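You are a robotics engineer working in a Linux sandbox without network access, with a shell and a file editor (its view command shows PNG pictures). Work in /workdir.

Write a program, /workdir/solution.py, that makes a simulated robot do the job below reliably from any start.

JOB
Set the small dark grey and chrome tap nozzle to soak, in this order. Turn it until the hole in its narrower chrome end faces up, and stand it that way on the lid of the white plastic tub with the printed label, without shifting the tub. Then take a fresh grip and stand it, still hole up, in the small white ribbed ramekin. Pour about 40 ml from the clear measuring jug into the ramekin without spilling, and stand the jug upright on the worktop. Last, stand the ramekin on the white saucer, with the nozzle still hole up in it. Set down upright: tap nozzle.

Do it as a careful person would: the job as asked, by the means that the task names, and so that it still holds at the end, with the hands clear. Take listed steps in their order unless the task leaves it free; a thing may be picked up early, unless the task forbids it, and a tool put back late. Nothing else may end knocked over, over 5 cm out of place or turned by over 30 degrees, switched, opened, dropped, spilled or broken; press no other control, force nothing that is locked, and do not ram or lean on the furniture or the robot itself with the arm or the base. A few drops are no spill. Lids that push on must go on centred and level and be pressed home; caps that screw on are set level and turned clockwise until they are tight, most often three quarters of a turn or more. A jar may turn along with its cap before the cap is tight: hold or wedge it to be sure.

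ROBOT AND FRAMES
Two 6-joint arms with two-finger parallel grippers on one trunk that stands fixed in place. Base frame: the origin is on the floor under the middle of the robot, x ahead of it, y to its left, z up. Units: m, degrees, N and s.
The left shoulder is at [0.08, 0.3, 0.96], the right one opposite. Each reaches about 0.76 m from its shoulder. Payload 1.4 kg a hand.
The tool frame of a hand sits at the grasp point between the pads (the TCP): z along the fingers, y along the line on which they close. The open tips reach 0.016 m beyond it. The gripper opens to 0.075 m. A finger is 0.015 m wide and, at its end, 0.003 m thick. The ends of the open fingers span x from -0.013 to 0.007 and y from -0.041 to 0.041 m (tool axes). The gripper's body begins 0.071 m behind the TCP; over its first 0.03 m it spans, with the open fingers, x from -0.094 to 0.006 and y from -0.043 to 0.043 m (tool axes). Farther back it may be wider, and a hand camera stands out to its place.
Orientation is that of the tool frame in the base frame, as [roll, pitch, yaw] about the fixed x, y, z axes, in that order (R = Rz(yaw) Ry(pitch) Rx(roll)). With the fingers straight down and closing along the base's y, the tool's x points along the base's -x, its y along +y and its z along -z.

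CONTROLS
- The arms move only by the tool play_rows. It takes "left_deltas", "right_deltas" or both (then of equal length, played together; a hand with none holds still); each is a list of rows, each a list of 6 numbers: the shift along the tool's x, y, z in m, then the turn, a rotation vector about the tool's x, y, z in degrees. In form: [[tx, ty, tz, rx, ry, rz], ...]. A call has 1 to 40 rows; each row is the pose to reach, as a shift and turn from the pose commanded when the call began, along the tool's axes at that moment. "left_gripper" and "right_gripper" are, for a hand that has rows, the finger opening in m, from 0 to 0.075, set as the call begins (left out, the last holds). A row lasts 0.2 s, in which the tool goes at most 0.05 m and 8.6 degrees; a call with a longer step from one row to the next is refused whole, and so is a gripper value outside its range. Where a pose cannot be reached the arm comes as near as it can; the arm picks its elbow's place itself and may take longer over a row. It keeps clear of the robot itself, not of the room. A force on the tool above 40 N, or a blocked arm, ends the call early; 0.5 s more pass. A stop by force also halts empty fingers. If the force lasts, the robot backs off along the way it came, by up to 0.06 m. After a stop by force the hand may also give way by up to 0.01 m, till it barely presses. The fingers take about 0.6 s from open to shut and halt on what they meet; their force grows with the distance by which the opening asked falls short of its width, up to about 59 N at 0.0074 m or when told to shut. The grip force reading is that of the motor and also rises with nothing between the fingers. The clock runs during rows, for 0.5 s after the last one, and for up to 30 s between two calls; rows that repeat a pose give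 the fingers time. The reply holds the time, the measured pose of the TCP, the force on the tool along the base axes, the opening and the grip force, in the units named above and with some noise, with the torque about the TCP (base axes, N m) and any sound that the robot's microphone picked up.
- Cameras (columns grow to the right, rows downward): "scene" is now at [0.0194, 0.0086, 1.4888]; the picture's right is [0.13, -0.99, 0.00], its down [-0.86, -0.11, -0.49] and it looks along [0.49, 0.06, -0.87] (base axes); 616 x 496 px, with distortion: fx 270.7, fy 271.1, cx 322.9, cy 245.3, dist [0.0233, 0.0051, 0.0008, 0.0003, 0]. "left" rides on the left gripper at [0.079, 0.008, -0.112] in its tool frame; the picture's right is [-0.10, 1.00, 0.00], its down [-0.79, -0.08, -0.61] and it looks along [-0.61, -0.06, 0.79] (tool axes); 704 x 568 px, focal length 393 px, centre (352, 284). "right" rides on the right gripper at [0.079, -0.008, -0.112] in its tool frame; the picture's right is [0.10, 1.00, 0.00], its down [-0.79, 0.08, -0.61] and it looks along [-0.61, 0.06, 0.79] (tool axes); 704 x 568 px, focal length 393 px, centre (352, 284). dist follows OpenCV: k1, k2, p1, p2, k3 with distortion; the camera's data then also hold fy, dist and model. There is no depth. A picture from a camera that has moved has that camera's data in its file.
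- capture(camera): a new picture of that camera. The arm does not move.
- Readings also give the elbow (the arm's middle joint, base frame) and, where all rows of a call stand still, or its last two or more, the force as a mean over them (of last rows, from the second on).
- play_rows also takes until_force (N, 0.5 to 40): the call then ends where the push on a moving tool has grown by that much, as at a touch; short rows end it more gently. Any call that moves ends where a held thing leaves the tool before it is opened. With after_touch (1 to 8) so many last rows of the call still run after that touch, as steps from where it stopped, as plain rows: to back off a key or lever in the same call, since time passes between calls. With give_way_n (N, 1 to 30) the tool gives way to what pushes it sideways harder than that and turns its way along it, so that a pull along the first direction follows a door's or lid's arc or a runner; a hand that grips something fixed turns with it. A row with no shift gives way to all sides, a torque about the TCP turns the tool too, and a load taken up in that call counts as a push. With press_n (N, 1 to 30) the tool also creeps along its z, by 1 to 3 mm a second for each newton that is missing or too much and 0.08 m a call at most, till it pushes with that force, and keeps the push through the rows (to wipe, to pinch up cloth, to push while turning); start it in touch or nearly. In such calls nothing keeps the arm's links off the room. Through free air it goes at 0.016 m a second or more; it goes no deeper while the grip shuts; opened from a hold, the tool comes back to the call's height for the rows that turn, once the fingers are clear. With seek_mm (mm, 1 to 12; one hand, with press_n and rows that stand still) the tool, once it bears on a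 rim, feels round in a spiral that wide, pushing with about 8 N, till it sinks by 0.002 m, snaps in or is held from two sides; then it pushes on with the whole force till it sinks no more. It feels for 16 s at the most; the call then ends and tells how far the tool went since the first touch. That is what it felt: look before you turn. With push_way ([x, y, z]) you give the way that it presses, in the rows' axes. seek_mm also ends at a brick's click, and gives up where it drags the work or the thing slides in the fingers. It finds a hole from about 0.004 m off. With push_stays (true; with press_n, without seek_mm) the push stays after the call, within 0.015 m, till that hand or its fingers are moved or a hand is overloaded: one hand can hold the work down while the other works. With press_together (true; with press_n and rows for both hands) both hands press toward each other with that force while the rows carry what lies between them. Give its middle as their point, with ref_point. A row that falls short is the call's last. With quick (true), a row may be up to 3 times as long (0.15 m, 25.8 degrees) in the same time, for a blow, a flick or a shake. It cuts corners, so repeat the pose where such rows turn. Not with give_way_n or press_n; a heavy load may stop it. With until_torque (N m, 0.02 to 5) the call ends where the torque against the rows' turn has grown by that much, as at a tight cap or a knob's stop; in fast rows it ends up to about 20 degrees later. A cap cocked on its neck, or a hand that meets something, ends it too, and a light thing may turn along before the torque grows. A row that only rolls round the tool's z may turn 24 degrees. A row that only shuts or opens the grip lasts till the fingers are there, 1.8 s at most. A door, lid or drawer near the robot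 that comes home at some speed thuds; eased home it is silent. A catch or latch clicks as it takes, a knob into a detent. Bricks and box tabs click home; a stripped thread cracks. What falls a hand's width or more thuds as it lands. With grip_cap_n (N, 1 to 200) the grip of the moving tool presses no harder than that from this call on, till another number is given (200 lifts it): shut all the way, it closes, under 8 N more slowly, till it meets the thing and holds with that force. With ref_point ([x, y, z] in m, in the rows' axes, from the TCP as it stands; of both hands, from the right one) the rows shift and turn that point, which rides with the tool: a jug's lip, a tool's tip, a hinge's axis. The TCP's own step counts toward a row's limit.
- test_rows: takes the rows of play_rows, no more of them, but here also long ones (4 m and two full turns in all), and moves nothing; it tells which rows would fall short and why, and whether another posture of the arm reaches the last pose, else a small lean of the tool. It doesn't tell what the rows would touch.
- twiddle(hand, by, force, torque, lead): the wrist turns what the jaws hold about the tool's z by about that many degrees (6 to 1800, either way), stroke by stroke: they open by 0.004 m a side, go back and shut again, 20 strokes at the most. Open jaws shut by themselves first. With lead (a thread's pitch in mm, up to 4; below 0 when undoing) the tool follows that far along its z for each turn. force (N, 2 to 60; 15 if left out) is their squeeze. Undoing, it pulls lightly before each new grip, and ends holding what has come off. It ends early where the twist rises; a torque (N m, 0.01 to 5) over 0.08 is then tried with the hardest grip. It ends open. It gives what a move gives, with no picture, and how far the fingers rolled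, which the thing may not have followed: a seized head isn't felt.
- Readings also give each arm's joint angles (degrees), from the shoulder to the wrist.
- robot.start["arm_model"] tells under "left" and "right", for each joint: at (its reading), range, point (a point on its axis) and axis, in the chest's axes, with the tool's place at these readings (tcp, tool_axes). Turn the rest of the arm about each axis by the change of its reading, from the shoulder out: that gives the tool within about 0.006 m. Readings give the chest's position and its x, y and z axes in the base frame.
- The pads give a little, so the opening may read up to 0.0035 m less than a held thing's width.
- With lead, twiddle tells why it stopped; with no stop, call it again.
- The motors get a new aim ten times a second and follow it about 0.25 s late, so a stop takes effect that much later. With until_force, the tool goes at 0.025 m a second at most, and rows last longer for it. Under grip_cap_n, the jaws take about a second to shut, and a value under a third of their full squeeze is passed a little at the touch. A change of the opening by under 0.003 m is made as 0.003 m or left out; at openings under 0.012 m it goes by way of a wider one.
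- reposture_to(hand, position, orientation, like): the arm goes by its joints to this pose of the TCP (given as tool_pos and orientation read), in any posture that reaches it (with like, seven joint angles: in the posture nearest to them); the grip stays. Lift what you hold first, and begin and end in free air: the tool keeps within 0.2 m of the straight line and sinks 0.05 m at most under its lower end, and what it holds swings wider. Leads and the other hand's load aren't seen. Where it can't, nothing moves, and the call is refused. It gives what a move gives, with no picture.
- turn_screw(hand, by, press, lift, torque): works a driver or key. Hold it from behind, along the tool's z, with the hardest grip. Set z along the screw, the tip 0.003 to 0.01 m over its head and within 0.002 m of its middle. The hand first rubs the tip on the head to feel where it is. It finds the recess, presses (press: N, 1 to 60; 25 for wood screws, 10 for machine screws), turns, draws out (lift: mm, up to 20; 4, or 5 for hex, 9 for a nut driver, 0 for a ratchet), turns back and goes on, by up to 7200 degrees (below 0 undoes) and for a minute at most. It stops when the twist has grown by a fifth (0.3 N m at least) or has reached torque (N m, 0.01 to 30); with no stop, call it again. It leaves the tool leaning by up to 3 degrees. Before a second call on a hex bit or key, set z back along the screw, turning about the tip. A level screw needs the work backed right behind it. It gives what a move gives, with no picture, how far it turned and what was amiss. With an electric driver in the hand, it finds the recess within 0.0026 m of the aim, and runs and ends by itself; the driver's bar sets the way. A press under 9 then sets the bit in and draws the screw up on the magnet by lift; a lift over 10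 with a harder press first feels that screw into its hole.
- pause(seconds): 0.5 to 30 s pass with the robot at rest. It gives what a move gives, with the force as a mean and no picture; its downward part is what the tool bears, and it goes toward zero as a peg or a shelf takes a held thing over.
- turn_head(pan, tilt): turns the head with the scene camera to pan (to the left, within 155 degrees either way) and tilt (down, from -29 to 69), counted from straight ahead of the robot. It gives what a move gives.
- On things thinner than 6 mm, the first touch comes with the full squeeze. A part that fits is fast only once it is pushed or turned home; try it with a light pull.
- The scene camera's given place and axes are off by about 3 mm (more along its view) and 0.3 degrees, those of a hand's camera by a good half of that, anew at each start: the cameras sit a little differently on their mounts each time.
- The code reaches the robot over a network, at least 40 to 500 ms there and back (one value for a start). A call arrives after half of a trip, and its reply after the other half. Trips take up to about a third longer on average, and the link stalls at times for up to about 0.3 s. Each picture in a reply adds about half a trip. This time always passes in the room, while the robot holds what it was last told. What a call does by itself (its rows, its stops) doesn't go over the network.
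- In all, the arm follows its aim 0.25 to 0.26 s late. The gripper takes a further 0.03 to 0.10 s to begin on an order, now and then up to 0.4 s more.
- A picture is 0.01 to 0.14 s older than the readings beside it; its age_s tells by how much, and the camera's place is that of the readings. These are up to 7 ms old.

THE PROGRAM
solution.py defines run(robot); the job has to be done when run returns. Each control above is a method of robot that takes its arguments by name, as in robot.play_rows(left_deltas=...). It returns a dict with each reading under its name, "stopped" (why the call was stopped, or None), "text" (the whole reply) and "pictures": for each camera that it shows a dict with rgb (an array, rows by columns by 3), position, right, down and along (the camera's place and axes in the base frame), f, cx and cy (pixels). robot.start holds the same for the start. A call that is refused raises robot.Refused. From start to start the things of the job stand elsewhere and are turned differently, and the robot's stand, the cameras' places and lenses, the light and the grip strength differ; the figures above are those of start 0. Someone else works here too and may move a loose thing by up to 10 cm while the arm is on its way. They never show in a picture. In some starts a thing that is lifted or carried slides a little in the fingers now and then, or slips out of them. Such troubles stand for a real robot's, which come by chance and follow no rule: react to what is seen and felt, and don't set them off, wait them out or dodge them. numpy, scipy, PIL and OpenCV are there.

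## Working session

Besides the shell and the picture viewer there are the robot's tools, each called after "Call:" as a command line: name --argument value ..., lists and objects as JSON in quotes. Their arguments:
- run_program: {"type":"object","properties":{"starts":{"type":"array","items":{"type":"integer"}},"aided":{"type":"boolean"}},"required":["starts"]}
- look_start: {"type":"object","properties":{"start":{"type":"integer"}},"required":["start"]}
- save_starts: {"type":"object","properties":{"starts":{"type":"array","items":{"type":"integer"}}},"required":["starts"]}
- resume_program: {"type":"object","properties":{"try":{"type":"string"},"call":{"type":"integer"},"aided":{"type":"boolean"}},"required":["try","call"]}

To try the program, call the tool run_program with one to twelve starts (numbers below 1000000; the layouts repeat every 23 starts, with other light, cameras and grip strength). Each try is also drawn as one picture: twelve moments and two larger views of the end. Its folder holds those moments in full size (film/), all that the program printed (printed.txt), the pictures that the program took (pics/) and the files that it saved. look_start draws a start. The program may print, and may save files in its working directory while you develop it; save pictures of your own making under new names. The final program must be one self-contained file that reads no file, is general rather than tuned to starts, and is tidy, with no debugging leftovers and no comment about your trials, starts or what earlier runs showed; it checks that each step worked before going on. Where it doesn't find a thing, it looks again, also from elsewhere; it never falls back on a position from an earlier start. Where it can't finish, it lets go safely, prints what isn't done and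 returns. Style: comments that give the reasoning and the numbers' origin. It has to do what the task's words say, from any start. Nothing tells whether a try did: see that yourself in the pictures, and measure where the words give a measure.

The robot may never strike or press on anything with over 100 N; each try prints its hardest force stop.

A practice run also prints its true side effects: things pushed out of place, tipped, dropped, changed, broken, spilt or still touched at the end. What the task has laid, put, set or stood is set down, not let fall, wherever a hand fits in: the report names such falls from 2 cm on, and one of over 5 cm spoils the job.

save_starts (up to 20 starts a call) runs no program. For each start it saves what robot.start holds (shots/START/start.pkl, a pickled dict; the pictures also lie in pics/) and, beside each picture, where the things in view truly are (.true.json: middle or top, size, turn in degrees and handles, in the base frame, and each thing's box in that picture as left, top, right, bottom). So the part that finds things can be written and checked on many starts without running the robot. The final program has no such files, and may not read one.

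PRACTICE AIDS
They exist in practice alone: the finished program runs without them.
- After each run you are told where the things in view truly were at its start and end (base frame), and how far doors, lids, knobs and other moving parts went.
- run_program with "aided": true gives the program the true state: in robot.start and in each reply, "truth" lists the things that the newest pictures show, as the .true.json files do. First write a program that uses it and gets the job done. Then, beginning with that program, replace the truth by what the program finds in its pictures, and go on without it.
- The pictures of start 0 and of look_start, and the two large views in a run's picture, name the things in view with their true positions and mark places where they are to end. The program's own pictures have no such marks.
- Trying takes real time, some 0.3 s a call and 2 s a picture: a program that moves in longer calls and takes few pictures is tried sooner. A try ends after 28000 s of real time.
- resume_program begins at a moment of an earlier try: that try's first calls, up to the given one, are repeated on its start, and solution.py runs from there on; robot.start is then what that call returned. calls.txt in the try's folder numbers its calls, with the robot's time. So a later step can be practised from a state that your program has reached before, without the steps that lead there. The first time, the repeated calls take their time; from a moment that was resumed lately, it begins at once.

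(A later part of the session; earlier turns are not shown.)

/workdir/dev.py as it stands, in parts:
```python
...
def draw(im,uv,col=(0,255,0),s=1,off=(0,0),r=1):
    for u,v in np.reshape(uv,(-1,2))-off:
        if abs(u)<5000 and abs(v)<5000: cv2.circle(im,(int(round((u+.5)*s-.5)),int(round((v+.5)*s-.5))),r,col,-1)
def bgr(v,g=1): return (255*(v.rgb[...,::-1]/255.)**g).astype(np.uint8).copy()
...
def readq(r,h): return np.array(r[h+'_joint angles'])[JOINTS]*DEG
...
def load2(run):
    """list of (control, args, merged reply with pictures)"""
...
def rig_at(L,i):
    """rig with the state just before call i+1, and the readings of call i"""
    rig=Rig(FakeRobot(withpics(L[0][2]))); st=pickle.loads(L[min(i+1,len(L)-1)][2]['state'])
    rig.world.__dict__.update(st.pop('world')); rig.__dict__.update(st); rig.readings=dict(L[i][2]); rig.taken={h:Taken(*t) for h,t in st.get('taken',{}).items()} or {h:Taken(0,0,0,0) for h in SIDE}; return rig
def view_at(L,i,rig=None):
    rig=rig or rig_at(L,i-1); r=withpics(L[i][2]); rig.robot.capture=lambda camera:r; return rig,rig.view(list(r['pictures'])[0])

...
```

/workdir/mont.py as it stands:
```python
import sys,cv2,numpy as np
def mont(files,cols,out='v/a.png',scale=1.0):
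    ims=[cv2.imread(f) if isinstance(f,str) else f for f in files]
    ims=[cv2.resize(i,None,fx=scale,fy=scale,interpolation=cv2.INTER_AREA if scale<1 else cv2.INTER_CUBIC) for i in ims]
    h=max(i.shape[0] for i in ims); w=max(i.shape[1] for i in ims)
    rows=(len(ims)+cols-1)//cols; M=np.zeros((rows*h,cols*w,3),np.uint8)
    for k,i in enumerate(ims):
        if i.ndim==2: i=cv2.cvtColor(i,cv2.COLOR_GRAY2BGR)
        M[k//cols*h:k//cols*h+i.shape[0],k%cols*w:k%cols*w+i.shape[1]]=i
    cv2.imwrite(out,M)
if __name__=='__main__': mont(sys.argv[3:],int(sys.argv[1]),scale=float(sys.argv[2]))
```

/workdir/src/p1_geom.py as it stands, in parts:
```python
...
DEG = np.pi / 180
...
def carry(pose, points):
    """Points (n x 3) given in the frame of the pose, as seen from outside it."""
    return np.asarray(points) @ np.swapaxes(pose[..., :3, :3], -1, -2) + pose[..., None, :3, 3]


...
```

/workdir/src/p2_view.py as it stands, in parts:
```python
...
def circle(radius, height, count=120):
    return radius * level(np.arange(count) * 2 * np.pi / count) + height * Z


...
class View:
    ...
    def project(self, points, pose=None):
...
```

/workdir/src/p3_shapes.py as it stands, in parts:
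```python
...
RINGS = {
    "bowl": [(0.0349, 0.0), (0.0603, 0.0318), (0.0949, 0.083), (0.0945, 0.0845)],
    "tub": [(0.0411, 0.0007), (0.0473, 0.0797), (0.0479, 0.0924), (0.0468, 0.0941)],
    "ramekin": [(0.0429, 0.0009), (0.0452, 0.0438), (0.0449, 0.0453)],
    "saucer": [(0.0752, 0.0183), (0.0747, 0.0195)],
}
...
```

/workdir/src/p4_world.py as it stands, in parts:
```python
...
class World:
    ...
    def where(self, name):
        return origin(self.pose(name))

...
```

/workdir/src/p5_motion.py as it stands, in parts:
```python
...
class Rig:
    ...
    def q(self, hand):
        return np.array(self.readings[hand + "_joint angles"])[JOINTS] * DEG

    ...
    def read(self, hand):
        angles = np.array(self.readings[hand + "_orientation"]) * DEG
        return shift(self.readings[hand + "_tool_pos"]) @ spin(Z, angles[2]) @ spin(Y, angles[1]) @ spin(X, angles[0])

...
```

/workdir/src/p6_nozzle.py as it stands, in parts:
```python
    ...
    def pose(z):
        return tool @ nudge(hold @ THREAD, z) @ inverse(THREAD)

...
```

```bash
cd /workdir && cat src/p8_pour.py src/p9_ramekin.py harness.py dev.py e0.py
```

```text
# ---------------------------------------------------------------- pouring

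AMOUNT = 40  # ml


def watch(rig, hand, pourer, heading):
    """Put a hand's camera where it sees into the ramekin from across the jug, clear of the pour."""
    world = rig.world
    target = world.where("ramekin") + 0.035 * Z
    poses, cost = rig.vantages(hand, target, 0.24, 20 * DEG, heading + np.pi - 20 * DEG)
    comfort = rig.comfort(hand, poses, OPEN, 0.06)
    sight = target + np.linspace(0.2, 1, 12)[:, None] * (origin(poses @ world.mounts[hand]) - target)[:, None]
    comfort = np.minimum(comfort, world.room(sight, 0.04, ["ramekin", "nozzle", "worktop"]) / 0.01)
    poses, cost, comfort = poses[comfort > 0.3], cost[comfort > 0.3], comfort[comfort > 0.3]
    body = rig.body(hand, world.readings_for(hand, poses)[0], OPEN)
    for jug in pouring(world, heading, np.array([0, 45, 70, 85]) * DEG):
        q = world.readings_for(pourer, jug @ HANDLE_GRIP)[0]
        comfort = np.minimum(comfort, apart(body, rig.body(pourer, q, 0.01, ("jug", inverse(HANDLE_GRIP)))) / 0.06)
    if not (comfort > 0.3).any():
        raise Trouble("no place to watch the pour from")
    rig.travel(hand, poses[np.argmin(cost + 10 * np.maximum(0.6 - comfort, 0))], gap=OPEN)
    return rig.view(hand)


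def check_jug_hold(rig, hand, view):
    """Measure in the other hand's picture how the jug hangs in the fingers: it droops, and it may slide."""
    tool, hold = rig.tool(hand), rig.held[hand][1]

    def pose(z):
        return nudge(tool, z) @ hold

    def traces(z):
        uv = view.project(carry(pose(z), JUG_RIM))
        clear = sample(view.with_loads, uv) > 0
        return [Trace("jug", view, lambda z: view.project(carry(pose(z), JUG_RIM[clear])),
                      loop_normals(uv)[clear], "line", 5.0, 1.5)]

    view.free, free = view.with_loads, view.free
    for spread, reaches, least in ((six(0.0015, DEG), (9, 6, 4, 3), SEEN), (six(0.005, 4 * DEG), (30, 20, 12, 7, 4, 3), FOUND)):
        z, _, support = fit(traces, np.zeros(6), np.diag(spread ** 2), reaches)
        if DEBUG: print('  jug hold', z[:3] * 1e3, z[3:] / DEG, support, 'lip', (carry(pose(z), [LIP]) - carry(pose(0 * z), [LIP]))[0] * 1e3)
        if share(support, "jug", 50) > least:
            rig.held[hand] = "jug", inverse(tool) @ pose(z)
            break
    view.free = free


def water_level(world, view):
    """How high above its foot the water stands in the ramekin, 0 if none shows.

    The water is bluish, which makes a step in colour on the far inner wall.
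    """
    ramekin = world.pose("ramekin")
    around = azimuth_of(origin(ramekin) - origin(view.pose)) + np.arange(-70, 71, 2) * DEG
    heights = np.arange(0.003, 0.044, 0.00025)
    uv = view.project(origin(ramekin) + RAMEKIN_INSIDE * level(around) + heights[:, None, None] * Z)
    shown = view.free & view.cover(carry(ramekin, circle(RAMEKIN_INSIDE, 0.046)), -1)
    for part in NOZZLE_PARTS:
        shown &= 1 - view.cover(carry(world.pose("nozzle"), part[::4]), 2)
    red, _, blue = np.moveaxis(sample(view.rgb, uv) + 5, -1, 0)
    tint, shown = np.log(blue / red), sample(shown.astype(np.float32), uv) > 0.99
    window = np.repeat([1, -1], 16) / 16  # 4 mm below a height less 4 mm above it
    steps = np.lib.stride_tricks.sliding_window_view(tint, 32, 0) @ window
    valid = np.lib.stride_tricks.sliding_window_view(shown, 32, 0).all(-1)
    response = (steps * valid).sum(1) / np.maximum(valid.sum(1), 6)
    best = response.argmax()
    if DEBUG: view.debug = heights[best + 16] * 1e3, response[best], valid[best].sum(), valid[4].sum(), response[np.abs(np.arange(len(response)) - best) > 16].max()
    return heights[best + 16] if response[best] > 0.035 else 0.0


def volume_in(world, view):
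    """The water in the ramekin in ml, by a line through amounts that were poured out and measured."""
    return max(water_level(world, view) - 0.0118, 0) * 3840


def line_up(rig, hand, eye):
    """Bring the jug beside the ramekin, under the other hand's eye. Returns the azimuth to pour toward."""
    world = rig.world

    def still_there(view):
        if not spot(rig, view, "ramekin"):
            survey(rig, ["ramekin"])
            return False
        return np.linalg.norm(world.where("ramekin") - before) < 0.015

    for _ in range(4):
        before = world.where("ramekin")
        heading, comfort = plan_pour(rig, hand, inverse(rig.held[hand][1]))
        if comfort < 0.1:
            raise Trouble("the jug can't reach the ramekin")
        if still_there(watch(rig, eye, hand, heading)):
            rig.lift(hand, CARRIED)
            rig.ferry(hand, pouring(world, heading, 0.0))
            if still_there(rig.view(eye)):
                return heading
    raise Trouble("can't get the jug and the ramekin together")


def pour(rig, hand, eye):
    """Tilt the jug step by step till the ramekin holds the amount. Returns what it holds in the end."""
    world = rig.world
    heading = line_up(rig, hand, eye)
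    place, tilt = world.where("ramekin"), DRY_TILT

    def tool_at(tilts):
        return pouring(world, heading, tilts) @ inverse(rig.held[hand][1])

    def gauge():
        view = rig.view(eye)
        if not world.see(view, "nozzle").get("ramekin") or np.linalg.norm(world.where("ramekin") - place) > 0.008:
            raise Trouble("lost sight of the ramekin")
        return view, volume_in(world, view)

    try:
        rig.follow(hand, tool_at(np.linspace(0, tilt, 10)))
        view, volume = gauge()
        check_jug_hold(rig, hand, view)
        rig.settle(hand, tool_at(tilt))
        if DEBUG: print('   dry', np.array(view.debug).round(3), JUGERR(rig))
        # A degree of tilt lifts about 13 ml above the lip. That runs off as over a weir, at 0.05 ml/s
        # times its amount to the power of 1.5, and stops some 1.2 s after the picture that calls a halt.
        # The first 10 ml are only a puddle, so the first level that shows overstates the flow.
        flow, time = 0.0, rig.readings["time"]
        while volume + 1.2 * min(flow, 3) < AMOUNT - 1 and tilt < 85 * DEG:
            on_its_way = (flow / 0.05) ** (2 / 3)
            step = min((AMOUNT + 5 - volume - on_its_way) / 13, 1.2) * DEG
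            if step > 0.4 * DEG:
                tilt += step
                rig.follow(hand, tool_at([tilt]), GENTLE)
            else:
                rig.call("pause", seconds=0.5)
            view, now = gauge()
            flow, time, volume = max(now - volume, 0) / (rig.readings["time"] - time), rig.readings["time"], now
            if DEBUG and now > 0: print(f"   t{time:.1f} tilt {tilt / DEG:.1f} {volume:.1f} ml flow {flow:.1f}", np.array(view.debug).round(3))
    finally:
        if hand in rig.held:
            if DEBUG: print('   end', JUGERR(rig))
            rig.follow(hand, tool_at(np.linspace(angle_between(rig.load(hand)[:3, 2], Z), 0, 15)[1:]))
    return gauge()[1]


def fill_ramekin(rig):
    """Pour the amount into the ramekin, and stand the jug where it was."""
    world, hand, eye = rig.world, "left", "right"
    volume = volume_in(world, keep_nozzle_up(rig))
    if volume < 0.85 * AMOUNT:
        rig.park(eye)
        take_jug(rig, hand)
        volume = pour(rig, hand, eye)
        put_back(rig, hand)
    rig.park(hand)
    if DEBUG: print('poured', volume, SHOW('jug'))
    survey(rig, ["jug"])  # only an upright jug shows its rim as a level ring
    if volume < 0.85 * AMOUNT:
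        raise Trouble(f"the ramekin holds only {volume:.0f} ml")
# ---------------------------------------------------------------- the ramekin

OVER_SAUCER = 0.034  # clears the saucer's rim by 1.4 cm


def plan_ramekin(rig, hand, way):
    """A pinch on the ramekin's wall (it is wider than the jaws open), and its pose on the saucer.

    Returns their merit, the grip, and that pose from the saucer's seat.
    """
    world = rig.world
    ramekin, middle = world.pose("ramekin"), seat(world, "saucer")
    around = np.arange(-180, 180, 3) * DEG
    pitch = np.array([30, 40, 48, 53, 57, 60]) * DEG  # beyond these the camera would touch the worktop
    grips = wall_grip(0.042, 0.046, around, way, pitch[:, None], 0.015)

    def comfort(poses, ignore, wanted):
        return rig.comfort(hand, poses, WALL_GAP, wanted, ["ramekin", *ignore])

    tools = ramekin @ grips
    take = np.minimum(comfort(raised_by([0, 0.045], tools[:, :, None]), ["nozzle"], 0.012).min(-1),
                      comfort(tools, [], 0.006) + 0.3)  # the nozzle leaves little room
    # The saucer may be at the very end of the arm's reach. Its well leaves the ramekin some play.
    short = np.array([0, 0.004, 0.008])
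    places = shift(-short[:, None] * level(azimuth_of(middle - arm_base(hand)))) @ shift(-origin(ramekin)) @ ramekin
    tools = shift(middle) @ places @ grips[:, :, None]
    put = comfort(raised_by([0, 0.028], tools[..., None, :, :]), ["nozzle"], 0.015).min(-1) - 30 * short
    turns = wrap(around - around[:, None])
    both = np.minimum(take[:, :, None], put.max(-1)[:, None])
    merit = both - 0.1 * np.abs(turns) - 0.3 * pitch[:, None, None]
    k, a, b = np.unravel_index(np.argmax(merit), merit.shape)
    if both[k, a, b] < 0.1:
        return -np.inf, None, None
    place = places[put[k, b].argmax()] @ spin(Z, turns[a, b])
    path, cost = rig.route(hand, ("ramekin", inverse(grips[k, a])), raised_by(OVER_SAUCER, ramekin),
                           shift(world.where("saucer") + OVER_SAUCER * Z) @ place, ["ramekin", "nozzle", "saucer"])
    if DEBUG: print(f"ramekin {hand} {way} p{pitch[k] / DEG:.0f} turn {turns[a, b] / DEG:.0f} take {take[k, a]:.2f} put {put[k, b].max():.2f} short {short[put[k, b].argmax()]} cost {cost:.0f} top {(path @ inverse(grips[k, a]))[:, 2, 3].max() - WORKTOP:.3f} room {rig.room(hand, world.readings_for(hand, path)[0], .01, ('ramekin', inverse(grips[k, a])), ['ramekin', 'nozzle', 'saucer', 'worktop']).min():.3f} ease {world.ease(hand, path).min() / DEG:.1f}")
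    return merit[k, a, b] - cost / 400, grips[k, a], place


def stand_ramekin(rig):
    """Carry the ramekin to the saucer, with whichever hand has the better way."""
    world = rig.world
    visit(rig, "right", "saucer", 0.3, 35 * DEG)
    view = keep_nozzle_up(rig)
    if DEBUG: print('volume', volume_in(world, view), np.array(view.debug).round(3))
    plans = [(*plan_ramekin(rig, hand, way), hand) for hand in SIDE for way in (-1, 1)]
    merit, grip, place, hand = max(plans, key=lambda plan: plan[0])
    if not np.isfinite(merit):
        raise Trouble("no grip on the ramekin reaches to the saucer")
    rig.park(OTHER[hand])
    if hand == "left":
        visit(rig, hand, "saucer", 0.3, 35 * DEG)
        visit(rig, hand, "ramekin")
    reach_for(rig, hand, "ramekin", grip, WALL_GAP, raised_by)
    rig.take(hand, "ramekin", (0.004, 0.012), 200)
    del world.floor["nozzle"]  # it rides along, and is sought anew afterwards
    rig.lift(hand, OVER_SAUCER)
    rig.ferry(hand, shift(world.where("saucer") + OVER_SAUCER * Z) @ place, ["saucer"])
    if not in_place(rig, hand, "saucer"):
        raise Trouble("the saucer is not where it was")
    rig.set_down(hand, shift(seat(world, "saucer")) @ place, seat(world, "saucer")[2])
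    if DEBUG: print('left', SHOW('ramekin', 'saucer', 'nozzle'))


def check_result(rig):
    """Look the finished job over with the hands clear."""
    world = rig.world
    rig.park("left")
    view = keep_nozzle_up(rig)
    if DEBUG: print('volume', volume_in(world, view), np.array(view.debug).round(3), (world.where("ramekin") - world.where("saucer")) * 1e3)
    if not world.see(view).get("saucer") or np.linalg.norm(world.where("ramekin") - seat(world, "saucer")) > 0.02:
        stand_ramekin(rig)
        raise Trouble("the ramekin had to be stood on the saucer again")
    rig.park("right")


# ---------------------------------------------------------------- the job

STEPS = [
    ("find the things", prepare),
    ("stand the nozzle hole up on the tub's lid", lambda rig: stand_nozzle(rig, "tub")),
    ("stand the nozzle in the ramekin", lambda rig: stand_nozzle(rig, "ramekin")),
    ("pour 40 ml into the ramekin and stand the jug up", fill_ramekin),
    ("stand the ramekin on the saucer", stand_ramekin),
    ("check the result", check_result),
]
TRIES = 5


def let_go(rig):
    """After trouble, set down whatever is held and take the hands off things."""
    for hand in SIDE:
        for _ in range(3):
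            try:
                if hand in rig.held:
                    put_back(rig, hand)
                elif not rig.parked(hand):
                    rig.withdraw(hand)
                break
            except (Trouble, rig.robot.Refused) as trouble:
                print(f"Trouble in letting go: {trouble}.")


def run(robot):
    rig = Rig(robot)
    for number, (text, step) in enumerate(STEPS):
        for _ in range(TRIES):
            try:
                step(rig)
                break
            except (Trouble, robot.Refused) as trouble:
                print(f"Trouble ({text}): {trouble}.")
                let_go(rig)
        else:
            print("Not done: " + "; ".join(text for text, _ in STEPS[number:]) + ".")
            return
    print("Done.")
# ---- development harness (not part of the final program)
import pickle, traceback, builtins
np.set_printoptions(precision=4,suppress=True,linewidth=200)
DEBUG=True
class Logged:
    def __init__(s,robot): s.r=robot; s.start=robot.start; s.Refused=robot.Refused; s.log=[('start',{},s.strip(robot.start))]; s.last=dict(robot.start); s.notes=[]; s.rig=None
    def strip(s,r):
        r=dict(r); r.pop('text',None)
        if r.get('pictures'): r['pictures']={c:{k:v for k,v in p.items() if k!='rgb'} for c,p in r['pictures'].items()}
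        return r
    def __getattr__(s,name):
        def f(**kw):
            st=pickle.dumps({k:(v.__dict__ if k=='world' else {h:tuple(t) for h,t in v.items()} if k=='taken' else v) for k,v in s.rig.__dict__.items() if k not in('robot','readings','first_view')}) if s.rig else None
            r=getattr(s.r,name)(**kw); s.log.append((name,kw,{**s.strip(r),'state':st})); s.last.update(r); return r
        return f
    def tru(s,name,src=None):
        t=[x for x in (src or s.last).get('truth',[]) if x['name']==name and (name=='used saucer' or 'centre' in x)]
        return t[0] if t else None
    def show(s,*names):
        names=[{'nozzle':'tap nozzle','tub':'tub lid','jug':'measuring jug','bowl':'noodle bowl'}.get(n,n) for n in names]
        return ' '.join(f"{n.split()[-1]}:{t['centre']} y{t['yaw']:.0f} t{t['tilt']}" for n in names for t in [s.tru(n)] if t)
_init=Rig.__init__
def _new(self,robot): _init(self,robot); robot.rig=self
Rig.__init__=_new
def restored(L,run,call):
    log=pickle.load(open(f'/workdir/runs/{run}/log.pkl','rb'))[0]; rig=Rig.__new__(Rig); st=pickle.loads(log[call+1][2]['state'])
    rig.world=World.__new__(World); rig.world.__dict__.update(st.pop('world')); rig.__dict__.update(st); rig.robot=L; rig.readings={}; rig.taken={h:Taken(*t) for h,t in st.get('taken',{}).items()}
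    for _,_,r in log[:call+1]: rig.readings.update(r)
    L.log[:]=log[:call+1]; L.last={**rig.readings,**L.last}; rig.readings.pop('state',None); L.rig=rig; return rig
def logged(job):
    def run(robot):
        global SHOW,print,LOG
        LOG=L=Logged(robot); SHOW=L.show; print=lambda *a:builtins.print(len(L.log)-1,*a)
        try: job(L)
        except Exception: traceback.print_exc(file=__import__('sys').stdout)
        finally: pickle.dump((L.log,L.notes),open('log.pkl','wb'))
    return run
def JUGERR(rig):
    E=rig.load('left'); t=LOG.tru('measuring jug'); r=LOG.tru('ramekin'); c=origin(E@shift([.0145,0,.0725]))
    if not t or not r: return ''
    return f"jug true-est {((t['centre']-c-(r['centre']-rig.world.where('ramekin'))*[1,1,0])*1e3).round(0)} tilt {t['tilt']} est {angle_between(E[:3,2],Z)/DEG:.1f}"
import glob,pickle,json,sys,time
for f in sorted(glob.glob('/workdir/src/p*.py')): exec(compile(open(f).read(),f,'exec'))
from mont import mont
np.set_printoptions(precision=4,suppress=True,linewidth=170)
def draw(im,uv,col=(0,255,0),s=1,off=(0,0),r=1):
    for u,v in np.reshape(uv,(-1,2))-off:
        if abs(u)<5000 and abs(v)<5000: cv2.circle(im,(int(round((u+.5)*s-.5)),int(round((v+.5)*s-.5))),r,col,-1)
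def bgr(v,g=1): return (255*(v.rgb[...,::-1]/255.)**g).astype(np.uint8).copy()
def load(run): return pickle.load(open(f'/workdir/runs/{run}/log.pkl','rb'))
def tru(r,name):
    t=[x for x in r['truth'] if x['name']==name and (name=='used saucer' or 'centre' in x)]
    return t[0] if t else None
def crop(v,uv,half,size,g=1,pts=(),flip=True):
    c=np.round(uv).astype(int); im=cv2.copyMakeBorder(bgr(v,g),400,400,400,400,0); c=np.clip(c,-200,800); x,y=c-half
    im=cv2.resize(im[y+400:y+400+2*half,x+400:x+400+2*half],(size,size),interpolation=cv2.INTER_CUBIC)
    for p,col in zip(pts,[(0,255,0),(0,0,255),(255,255,0),(255,0,255)]*3): draw(im,p,col,size/(2*half),(x,y))
    return im[::-1,::-1].copy() if flip and v.camera!='scene' else im
NAMES={'bowl':'noodle bowl','tub':'tub lid','ramekin':'ramekin','saucer':'used saucer','jug':'measuring jug','nozzle':'tap nozzle'}
def tpos(r,n):
    t=tru(r,NAMES[n]) or (tru(r,'saucer') if n=='saucer' else None)
    return None if t is None else np.array(t.get('centre') or t['top'])
def readq(r,h): return np.array(r[h+'_joint angles'])[JOINTS]*DEG
def mkworld(r):
    return World({h:inverse(forward(h,readq(r,h))[0])@View(h,r['pictures'][h]).given for h in SIDE})
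def mkview(W,r,mask=True):
    h=list(r['pictures'])[0]; v=View(h,r['pictures'][h])
    if h!='scene':
        v.q=readq(r,h); v.gap=r[h+'_finger_gap']
        if mask:
            for p in hand_parts(v.gap): v.free&=1-v.cover(p,5,W.mount(h))
    v.pose=W.camera(v,W.x)
    return v
def shot(st): return pickle.load(open(f'/workdir/shots/{st}/start.pkl','rb'))
def shot_truth(st):
    T=json.load(open(glob.glob(f"/workdir/shots/{st}/**/*scene.true.json",recursive=True)[0])); return {'truth':T if isinstance(T,list) else T.get('things',T)}
def true_world(st):
    W=mkworld(shot(st)); T=shot_truth(st)
    for n in RINGS:
        p=tpos(T,n)
        if p is None: p=tpos(T,'nozzle')-[.005,-.002,0]
        W.put(n,p[:2])
    j=tru(T,'measuring jug'); yaw=j['yaw']*DEG; W.put('jug',np.r_[(np.array(j['centre'])-.0145*level(np.array(yaw)))[:2],yaw]); return W
def load2(run):
    """list of (control, args, merged reply with pictures)"""
    import os
    log,notes=pickle.load(open(f'/workdir/runs/{run}/log.pkl','rb')); fs=sorted((f for f in os.listdir(f'/workdir/runs/{run}/pics') if f.endswith('.png')),key=lambda f:int(f.split('_')[0]))
    by={c:[f for f in fs if f.endswith(c+'.png')] for c in('left','right','scene')}
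    for _,_,r in log[::-1]:
        for c,p in (r.get('pictures') or {}).items(): p['file']=f'/workdir/runs/{run}/pics/'+by[c].pop() if by[c] else None
    for c,p in log[0][2]['pictures'].items(): p['file']=p['file'] or '/workdir/start0/pics/000_%s.png'%c
    out=[];m={}
    for name,kw,r in log:
        m={**m,**r,'pictures':r.get('pictures') or {}}; out.append((name,kw,m))
    return out,notes
def withpics(r):
    return {**r,'pictures':{c:{**p,'rgb':cv2.imread(p['file'])[...,::-1]} for c,p in r['pictures'].items()}}
def jugpose(t):
    return shift(t['centre'])@spin(Z,t['yaw']*DEG)@spin(Y,-t['tilt']*DEG)@shift([-.0145,0,-.0725])

class FakeRobot:
    def __init__(s,start): s.start=start
def rig_at(L,i):
    """rig with the state just before call i+1, and the readings of call i"""
    rig=Rig(FakeRobot(withpics(L[0][2]))); st=pickle.loads(L[min(i+1,len(L)-1)][2]['state'])
    rig.world.__dict__.update(st.pop('world')); rig.__dict__.update(st); rig.readings=dict(L[i][2]); rig.taken={h:Taken(*t) for h,t in st.get('taken',{}).items()} or {h:Taken(0,0,0,0) for h in SIDE}; return rig
def view_at(L,i,rig=None):
    rig=rig or rig_at(L,i-1); r=withpics(L[i][2]); rig.robot.capture=lambda camera:r; return rig,rig.view(list(r['pictures'])[0])

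SHOW=JUGERR=lambda *a:''
run=logged(run)
```

```bash
cd /workdir && cat runs/017_start17/printed.txt | tail -70; cat tv.py tl.py
```

```text
14 nozzle bowl [0.29, 0.74]
16 nozzle bowl [0.35, 0.77]
16 plan 65.0 180.0 9.0 0.0 0.5590170039795339 0.9397839833577325
20   at [-0.6865 -0.9793 -0.4957] [-0.3078  0.095  -0.1925] [ 0.5538 -0.2731  0.8785] nozzle:[0.555, -0.302, 0.876] y159 t95
21 gap 0.0314 nozzle:[0.554, -0.302, 0.876] y158 t95
25   hold [-0.564  -0.4135  0.3483] [0.2481 0.4194 0.549 ] {'nozzle': (47, 33)}
25   est [ 0.5317 -0.1331  1.0189] 0.5614951988816635 nozzle:[0.539, -0.138, 1.02] y-77 t1
26   confirm tub right {'bowl': True, 'saucer': True} [-0.5959 -0.4802]
27   confirm tub scene {'bowl': True, 'ramekin': True} [-0.6053 -0.6227]
31    press [-0.2109  0.1923  0.7699] 1.2
33 stood [ 0.53   -0.1314  0.9458] 0.4095141211971954 nozzle:[0.533, -0.134, 0.974] y-76 t0
34 left nozzle:[0.533, -0.134, 0.974] y-76 t0 lid:[0.534, -0.132, 0.936] y-153 t0
36 nozzle tub [0.85, 0.58]
40 nozzle tub [0.85, 0.54]
40 plan 35.0 0.0 20.0 0.0 1.0 1.0
42   confirm nozzle right {'bowl': True, 'saucer': True, 'tub': False, 'nozzle': True} [-0.0376 -0.2197]
45   at [-1.2304  0.8962 -0.4069] [-0.03    0.2075 -0.014 ] [ 0.5304 -0.1605  0.945 ] nozzle:[0.536, -0.16, 0.974] y-103 t0
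46 gap 0.0318 nozzle:[0.537, -0.162, 0.974] y-102 t0
49   hold [ 0.5022 -0.065   3.4433] [ 0.1196  0.2797 -0.0679] {'nozzle': (75, 57)}
49   est [0.4226 0.0422 0.9352] 0.3075759026944266 nozzle:[0.427, 0.039, 0.937] y-82 t0
54    press [-1.5041 -1.3446 -1.7175] 1.8
55    press [-1.228  -0.9299 -1.5266] -1.7
57 stood [0.4185 0.0418 0.8565] 0.23037643212963738 nozzle:[0.42, 0.041, 0.887] y-82 t0
58 left nozzle:[0.42, 0.041, 0.887] y-82 t0 ramekin:[0.423, 0.042, 0.873] y169 t0
60 nozzle ramekin [1.0, 0.65]
62 nozzle ramekin [1.0, 0.55]
67   jug [0.5296 0.302 ] -89.2531126452892 0.8916666666666667 1.0 jug:[0.531, 0.289, 0.922] y-89 t0
69   jug [0.5302 0.3017] -74.73946736441243 0.7916666666666666 0.13333333333333333 jug:[0.531, 0.289, 0.922] y-89 t0
71   jug [0.5298 0.3029] -89.48601919286318 0.9333333333333333 1.0 jug:[0.531, 0.289, 0.922] y-89 t0
71 turn 40.0 1 40.0 -110.0 0.6367372486246976 1.0 60.361609012890696
75   at [ 0.3864  0.6403 -0.3403] [ 0.0043 -0.1934  0.0738] [0.5303 0.3025 0.85  ] jug:[0.531, 0.289, 0.922] y-89 t0
76 gap 0.0045 jug:[0.53, 0.291, 0.924] y-87 t2
83    press [2.1861 1.2478 2.3426] 3.1
85 stood [0.5325 0.3037 0.8523] 0.36875081242024854 jug:[0.517, 0.308, 0.922] y163 t0
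88   jug [0.5312 0.301 ] 159.6346899321039 0.7833333333333333 0.3333333333333333 jug:[0.517, 0.308, 0.922] y163 t0
90   jug [0.5305 0.3022] 162.60826631956942 0.9166666666666666 0.8 jug:[0.517, 0.308, 0.922] y163 t0
92   jug [0.5307 0.3018] 162.59749852949864 0.8166666666666667 0.6 jug:[0.517, 0.308, 0.922] y163 t0
94   confirm jug left {} [0. 0.]
95   confirm jug scene {'bowl': True, 'saucer': True, 'tub': True, 'ramekin': True} [ 0.1415 -0.0233]
100   at [-0.5978 -0.5354 -2.1678] [-0.1495 -0.1237  0.0899] [0.5307 0.3019 0.85  ] jug:[0.517, 0.308, 0.922] y163 t0
101 gap 0.0096 jug:[0.518, 0.308, 0.923] y162 t1
108   jug hold [-1.3534 -1.5691 -2.2942] [ 1.1596 -0.6908 -0.1775] {'jug': (108, 80)} lip [-0.9465  0.1082 -6.163 ]
109    dry [10.5    0.018 31.    29.     0.006] jug true-est [-1. -0. -1.] tilt 49 est 48.3
143    t303.4 tilt 68.4 19.0 ml flow 9.1 [16.75   0.038 35.    28.     0.02 ]
145    t305.1 tilt 68.4 31.5 ml flow 7.3 [20.     0.056 36.    28.     0.024]
147    t306.7 tilt 68.4 36.3 ml flow 3.0 [21.25   0.055 36.    28.     0.026]
147    end jug true-est [-1.  2. -0.] tilt 69 est 68.5
154    press [ 0.4098 -0.8561  1.2297] 1.8
156 stood [0.5311 0.301  0.8512] 0.10420688169341528 jug:[0.514, 0.309, 0.922] y162 t0
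158 poured 42.048000000000066 jug:[0.514, 0.309, 0.922] y162 t0
161 jug [0.5266 0.3024 2.7817] 0.8833333333333333 0.4 jug:[0.514, 0.309, 0.922] y162 t0
165 nozzle ramekin [1.0, 0.59]
165 volume 43.96800000000007 [23.25   0.097 35.    36.     0.007]
165 ramekin right -1 p57 turn 0 take 1.00 put 0.47 short 0.0 cost 35 top 0.034 room 0.007 ease 7.1
165 ramekin right 1 p60 turn 0 take 0.46 put 0.47 short 0.0 cost 269 top 0.119 room 0.007 ease 10.4
167   confirm ramekin right {} [0. 0.]
168   confirm ramekin scene {'bowl': True, 'saucer': True, 'tub': True} [0.025  0.0301]
171   at [0.0645 0.6844 0.3402] [ 0.5078 -0.1613  0.1315] [0.4216 0.0417 0.85  ] ramekin:[0.423, 0.042, 0.873] y169 t0
172 gap 0.0077 ramekin:[0.421, 0.041, 0.873] y165 t1
184    press [-0.3943  0.1681 -0.4737] 1.1
185    press [-0.1499 -0.0613 -0.3842] -0.5
187 stood [ 0.7066 -0.0567  0.8556] 0.22032952679678686 ramekin:[0.708, -0.056, 0.879] y165 t0
187    withdraw 4 [8 8 8 8 8] [-2.625 -0.75   0.75   3.125  4.   ]
188 left ramekin:[0.708, -0.056, 0.879] y165 t0 saucer:[0.708, -0.055, 0.86] y4 t0 nozzle:[0.703, -0.059, 0.893] y-95 t0
197 Trouble (check the result): can't find the ramekin.
206 Trouble (check the result): can't find the ramekin.
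215 Trouble (check the result): can't find the ramekin.
224 Trouble (check the result): can't find the ramekin.
233 Trouble (check the result): can't find the ramekin.
233 Not done: check the result.
from dev import *
# tv.py cols scale run:idx[:also] ...  overlay of traces, green = on an edge
ims=[]
for a in sys.argv[3:]:
    run,i,*also=a.split(':'); i=int(i); L,_=load2(run); rig,v=view_at(L,i); W=rig.world; also=also[0] if also and also[0] in W.floor else None
    r=W.see(v,also); names=[n for n in W.floor if (n in RINGS or n==also) and W.in_view(v,n)]; z=np.concatenate([np.zeros(6)]+[W.x[W.slot[n]] for n in names])
    im=bgr(v,.75); im[v.free==0]=im[v.free==0]*.7+[40,0,0]; s=float(sys.argv[2]); im=cv2.resize(im,None,fx=s,fy=s,interpolation=cv2.INTER_CUBIC); out={}
    for t in W.traces(v,names,z):
        if not len(t.normals): continue
        uv=t.pixels(z); off,st=v.edges(uv,t.normals,4,t.kind); ok=(st>t.contrast)&(abs(off)<t.within); out[t.name]=(len(ok),int(ok.sum()))
        draw(im,uv[ok],(0,200,0),s); draw(im,uv[~ok&(st>t.contrast)],(0,0,255),s); draw(im,uv[st<=t.contrast],(255,0,255),s)
    print(a,r,out); im=im if v.camera=='scene' else im[::-1,::-1].copy(); cv2.putText(im,str(i),(8,28),0,1,(0,255,0),2); ims.append(im)
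mont(ims,int(sys.argv[1]))
from dev import *
run=sys.argv[1]; a,b=int(sys.argv[2]),int(sys.argv[3]); names=sys.argv[4:] or ['nozzle']
L,_=load2(run)
for i,(n,kw,r) in enumerate(L):
    if not a<=i<=b: continue
    h='left' if 'left_deltas' in kw else 'right'
    s=' '.join(f"{t['centre']} y{t['yaw']:.0f} t{t['tilt']}" for m in names for t in [tru(r,NAMES[m])] if t) if 'truth' in r else ''
    print(i,n[:4],kw.get('camera') or h[0]+str(len(kw.get(h+'_deltas',[]))),round(r['time'],1),r[h+'_tool_pos'],r[h+'_orientation'],r[h+'_finger_gap'],r[h+'_force'],s)
```

```bash
cd /workdir && cat > t43.py <<'E'
from dev import *
run=sys.argv[1]; L,_=load2(run)
for i in range(int(sys.argv[2]),int(sys.argv[3])):
    n,kw,r=L[i]
    if n!='capture' and L[i-1][0]!='capture': 
        print(i,n,{k:(len(v) if isinstance(v,list) else v) for k,v in kw.items()},r.get('stopped')); continue
    rig=rig_at(L,i); W=rig.world
    print(i,n,kw.get('camera'),'R joints',(W.x[W.slot['right','joints']]/DEG).round(2),'sd',(np.sqrt(np.diag(W.covariance))[W.slot['right','joints']]/DEG).round(2),'q',(rig.q('right')/DEG).round(0),{k:(W.where(k)[:2]*1e3).round(0).tolist() for k in W.floor if k in('saucer','ramekin','tub')})
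E
python3 t43.py 017_start17 156 200
```

```text
156 play_rows {'left_deltas': 2, 'left_gripper': 0.0341, 'grip_cap_n': 200} None
157 play_rows {'left_deltas': 8} None
158 play_rows {'left_deltas': 24} None
159 play_rows {'right_deltas': 29} None
160 turn_head {'pan': 0, 'tilt': 52} None
161 capture scene R joints [-1.14  0.73 -1.36  5.35 -4.62  2.17] sd [0.54 0.27 0.42 0.31 0.21 0.24] q [-85. -10.  85.  70.  90.  -0.] {'saucer': [706.0, -56.0], 'tub': [532.0, -133.0], 'ramekin': [421.0, 42.0]}
162 play_rows None R joints [-1.14  0.73 -1.36  5.35 -4.62  2.17] sd [0.54 0.27 0.42 0.31 0.21 0.24] q [24. 38. 59. 38. 95. -0.] {'saucer': [706.0, -56.0], 'tub': [532.0, -133.0], 'ramekin': [421.0, 42.0]}
163 capture right R joints [-1.14  0.61 -1.02  5.45 -4.51  2.13] sd [0.52 0.24 0.36 0.28 0.16 0.21] q [24. 38. 59. 38. 95. -0.] {'saucer': [707.0, -56.0], 'tub': [532.0, -133.0], 'ramekin': [422.0, 42.0]}
164 play_rows None R joints [-1.14  0.61 -1.02  5.45 -4.51  2.13] sd [0.52 0.24 0.36 0.28 0.16 0.21] q [47. 37. 56. 61. 95.  0.] {'saucer': [707.0, -56.0], 'tub': [532.0, -133.0], 'ramekin': [422.0, 42.0]}
165 capture right R joints [-1.09  0.71 -1.    5.32 -4.38  2.22] sd [0.52 0.24 0.38 0.29 0.15 0.21] q [47. 37. 56. 61. 95.  0.] {'saucer': [707.0, -56.0], 'tub': [532.0, -133.0], 'ramekin': [422.0, 42.0]}
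166 play_rows None R joints [-1.09  0.71 -1.    5.32 -4.38  2.22] sd [0.52 0.24 0.38 0.29 0.15 0.21] q [ 59.  23.  99.   4. 128.  24.] {'saucer': [707.0, -56.0], 'tub': [532.0, -133.0], 'ramekin': [422.0, 42.0]}
167 capture right R joints [-1.09  0.71 -1.    5.32 -4.38  2.22] sd [0.53 0.27 0.39 0.32 0.19 0.24] q [ 59.  23.  99.   4. 128.  24.] {'saucer': [707.0, -56.0], 'tub': [532.0, -133.0], 'ramekin': [422.0, 42.0]}
168 capture scene R joints [-1.09  0.71 -1.    5.32 -4.38  2.22] sd [0.53 0.27 0.39 0.32 0.19 0.24] q [ 59.  23.  99.   4. 128.  24.] {'saucer': [707.0, -56.0], 'tub': [532.0, -133.0], 'ramekin': [422.0, 42.0]}
169 play_rows None R joints [-1.09  0.71 -1.    5.32 -4.38  2.22] sd [0.53 0.27 0.39 0.32 0.19 0.24] q [ 59.  24. 102.   1. 128.  25.] {'saucer': [707.0, -56.0], 'tub': [532.0, -133.0], 'ramekin': [422.0, 42.0]}
170 play_rows {'right_deltas': 5} None
171 play_rows {'right_deltas': 12} None
172 play_rows {'right_deltas': 2, 'right_gripper': 0.0, 'grip_cap_n': 200} None
173 play_rows {'right_deltas': 19} None
174 play_rows {'right_deltas': 5} None
175 play_rows {'right_deltas': 33} None
176 capture right R joints [-0.59  1.03 -0.87  5.55 -4.17  2.17] sd [0.52 0.24 0.41 0.33 0.21 0.24] q [ 28.  64.  34.  21. 104.   4.] {'saucer': [707.0, -57.0], 'tub': [532.0, -133.0]}
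177 play_rows None R joints [-0.59  1.03 -0.87  5.55 -4.17  2.17] sd [0.52 0.24 0.41 0.33 0.21 0.24] q [ 28.  64.  36.  19. 104.   4.] {'saucer': [707.0, -57.0], 'tub': [532.0, -133.0]}
178 play_rows {'right_deltas': 7} None
179 play_rows {'right_deltas': 10} None
180 play_rows {'right_deltas': 10} None
181 play_rows {'right_deltas': 5} None
182 play_rows {'right_deltas': 12} None
183 play_rows {'right_deltas': 3} None
184 play_rows {'right_deltas': 3} None
185 play_rows {'right_deltas': 1} None
186 play_rows {'right_deltas': 8} None
187 play_rows {'right_deltas': 2, 'right_gripper': 0.0258, 'grip_cap_n': 200} None
188 play_rows {'right_deltas': 7} None
189 play_rows {'right_deltas': 9, 'right_gripper': 0.075} None
190 capture right R joints [-0.59  1.03 -0.87  5.55 -4.17  2.17] sd [0.53 0.27 0.42 0.35 0.24 0.27] q [24. 43. 51. 36. 95. -0.] {'saucer': [707.0, -57.0], 'tub': [532.0, -133.0], 'ramekin': [707.0, -57.0]}
191 play_rows None R joints [-0.59  1.03 -0.87  5.55 -4.17  2.17] sd [0.53 0.27 0.42 0.35 0.24 0.27] q [-85. -10.  86.  70.  90.   0.] {'saucer': [707.0, -57.0], 'tub': [532.0, -133.0], 'ramekin': [707.0, -57.0]}
192 turn_head {'pan': 0, 'tilt': 52} None
193 capture scene R joints [-0.59  1.02 -0.87  5.54 -4.17  2.17] sd [0.53 0.27 0.42 0.35 0.24 0.27] q [-85. -10.  86.  70.  90.   0.] {'saucer': [707.0, -57.0], 'tub': [532.0, -133.0]}
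194 turn_head None R joints [-0.59  1.02 -0.87  5.54 -4.17  2.17] sd [0.53 0.27 0.42 0.35 0.24 0.27] q [-85. -10.  86.  70.  90.   0.] {'saucer': [707.0, -57.0], 'tub': [532.0, -133.0]}
195 capture scene R joints [-0.58  1.02 -0.87  5.54 -4.17  2.17] sd [0.53 0.27 0.42 0.35 0.24 0.27] q [-85. -10.  86.  70.  90.   0.] {'saucer': [707.0, -56.0], 'tub': [532.0, -133.0]}
196 turn_head None R joints [-0.58  1.02 -0.87  5.54 -4.17  2.17] sd [0.53 0.27 0.42 0.35 0.24 0.27] q [-85. -10.  86.  70.  90.   0.] {'saucer': [707.0, -56.0], 'tub': [532.0, -133.0]}
197 capture scene R joints [-0.61  1.03 -0.87  5.54 -4.17  2.17] sd [0.52 0.27 0.42 0.35 0.24 0.27] q [-85. -10.  86.  70.  90.   0.] {'saucer': [707.0, -57.0], 'tub': [532.0, -133.0]}
198 play_rows None R joints [-0.61  1.03 -0.87  5.54 -4.17  2.17] sd [0.52 0.27 0.42 0.35 0.24 0.27] q [23. 47. 36. 53. 95.  0.] {'saucer': [707.0, -57.0], 'tub': [532.0, -133.0]}
199 capture right R joints [-1.04  0.84 -1.02  5.53 -4.16  2.27] sd [0.52 0.25 0.43 0.31 0.2  0.22] q [23. 47. 36. 53. 95.  0.] {'saucer': [707.0, -57.0], 'tub': [532.0, -133.0]}
```

```bash
cd /workdir && cat > t44.py <<'E'
from dev import *
ims=[]
for a in sys.argv[2:]:
    run,i=a.split(':'); i=int(i); L,_=load2(run); rig,v=view_at(L,i); W=rig.world
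    im=bgr(v,.8)
    for n in W.floor:
        if n in RINGS: draw(im,v.project(carry(W.pose(n),circle(*RINGS[n][-1]))),(0,200,0))
    print(i,L[i][2]['pictures'][v.camera].get('age_s'),L[i][2]['pictures'][v.camera]['file'],L[i][2]['time'],L[i-1][2]['time'],rig.q('right')/DEG,readq(L[i-1][2],'right')/DEG, np.abs(v.given-rig.read('right')@W.mounts['right']).max() if v.camera=='right' else '')
    ims.append(im if v.camera=='scene' else im[::-1,::-1].copy())
mont(ims,int(sys.argv[1]))
E
python3 t44.py 2 017_start17:163 017_start17:190 017_start17:199 017_start17:176; cat mont.py
```

```text
163 0.039 /workdir/runs/017_start17/pics/194_right.png 373.9 373.9 [24.  37.9 58.9 37.6 95.4 -0.1] [24.  37.9 58.9 37.6 95.4 -0.1] 0.001223536063219538
190 0.048 /workdir/runs/017_start17/pics/224_right.png 438.6 438.6 [23.5 43.4 50.6 36.4 95.2 -0.4] [23.5 43.4 50.6 36.4 95.2 -0.4] 0.0017659682801735022
199 0.038 /workdir/runs/017_start17/pics/233_right.png 462.1 462.1 [23.4 47.4 35.6 53.4 95.   0.1] [23.4 47.4 35.6 53.4 95.   0.1] 0.0011442917691424498
176 0.033 /workdir/runs/017_start17/pics/209_right.png 413.4 413.4 [ 28.5  64.2  34.   20.8 103.9   4.5] [ 28.5  64.2  34.   20.8 103.9   4.5] 0.0030966608211732694
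import sys,cv2,numpy as np
def mont(files,cols,out='v/a.png',scale=1.0):
    ims=[cv2.imread(f) if isinstance(f,str) else f for f in files]
    ims=[cv2.resize(i,None,fx=scale,fy=scale,interpolation=cv2.INTER_AREA if scale<1 else cv2.INTER_CUBIC) for i in ims]
    h=max(i.shape[0] for i in ims); w=max(i.shape[1] for i in ims)
    rows=(len(ims)+cols-1)//cols; M=np.zeros((rows*h,cols*w,3),np.uint8)
    for k,i in enumerate(ims):
        if i.ndim==2: i=cv2.cvtColor(i,cv2.COLOR_GRAY2BGR)
        M[k//cols*h:k//cols*h+i.shape[0],k%cols*w:k%cols*w+i.shape[1]]=i
    cv2.imwrite(out,M)
if __name__=='__main__': mont(sys.argv[3:],int(sys.argv[1]),scale=float(sys.argv[2]))
```

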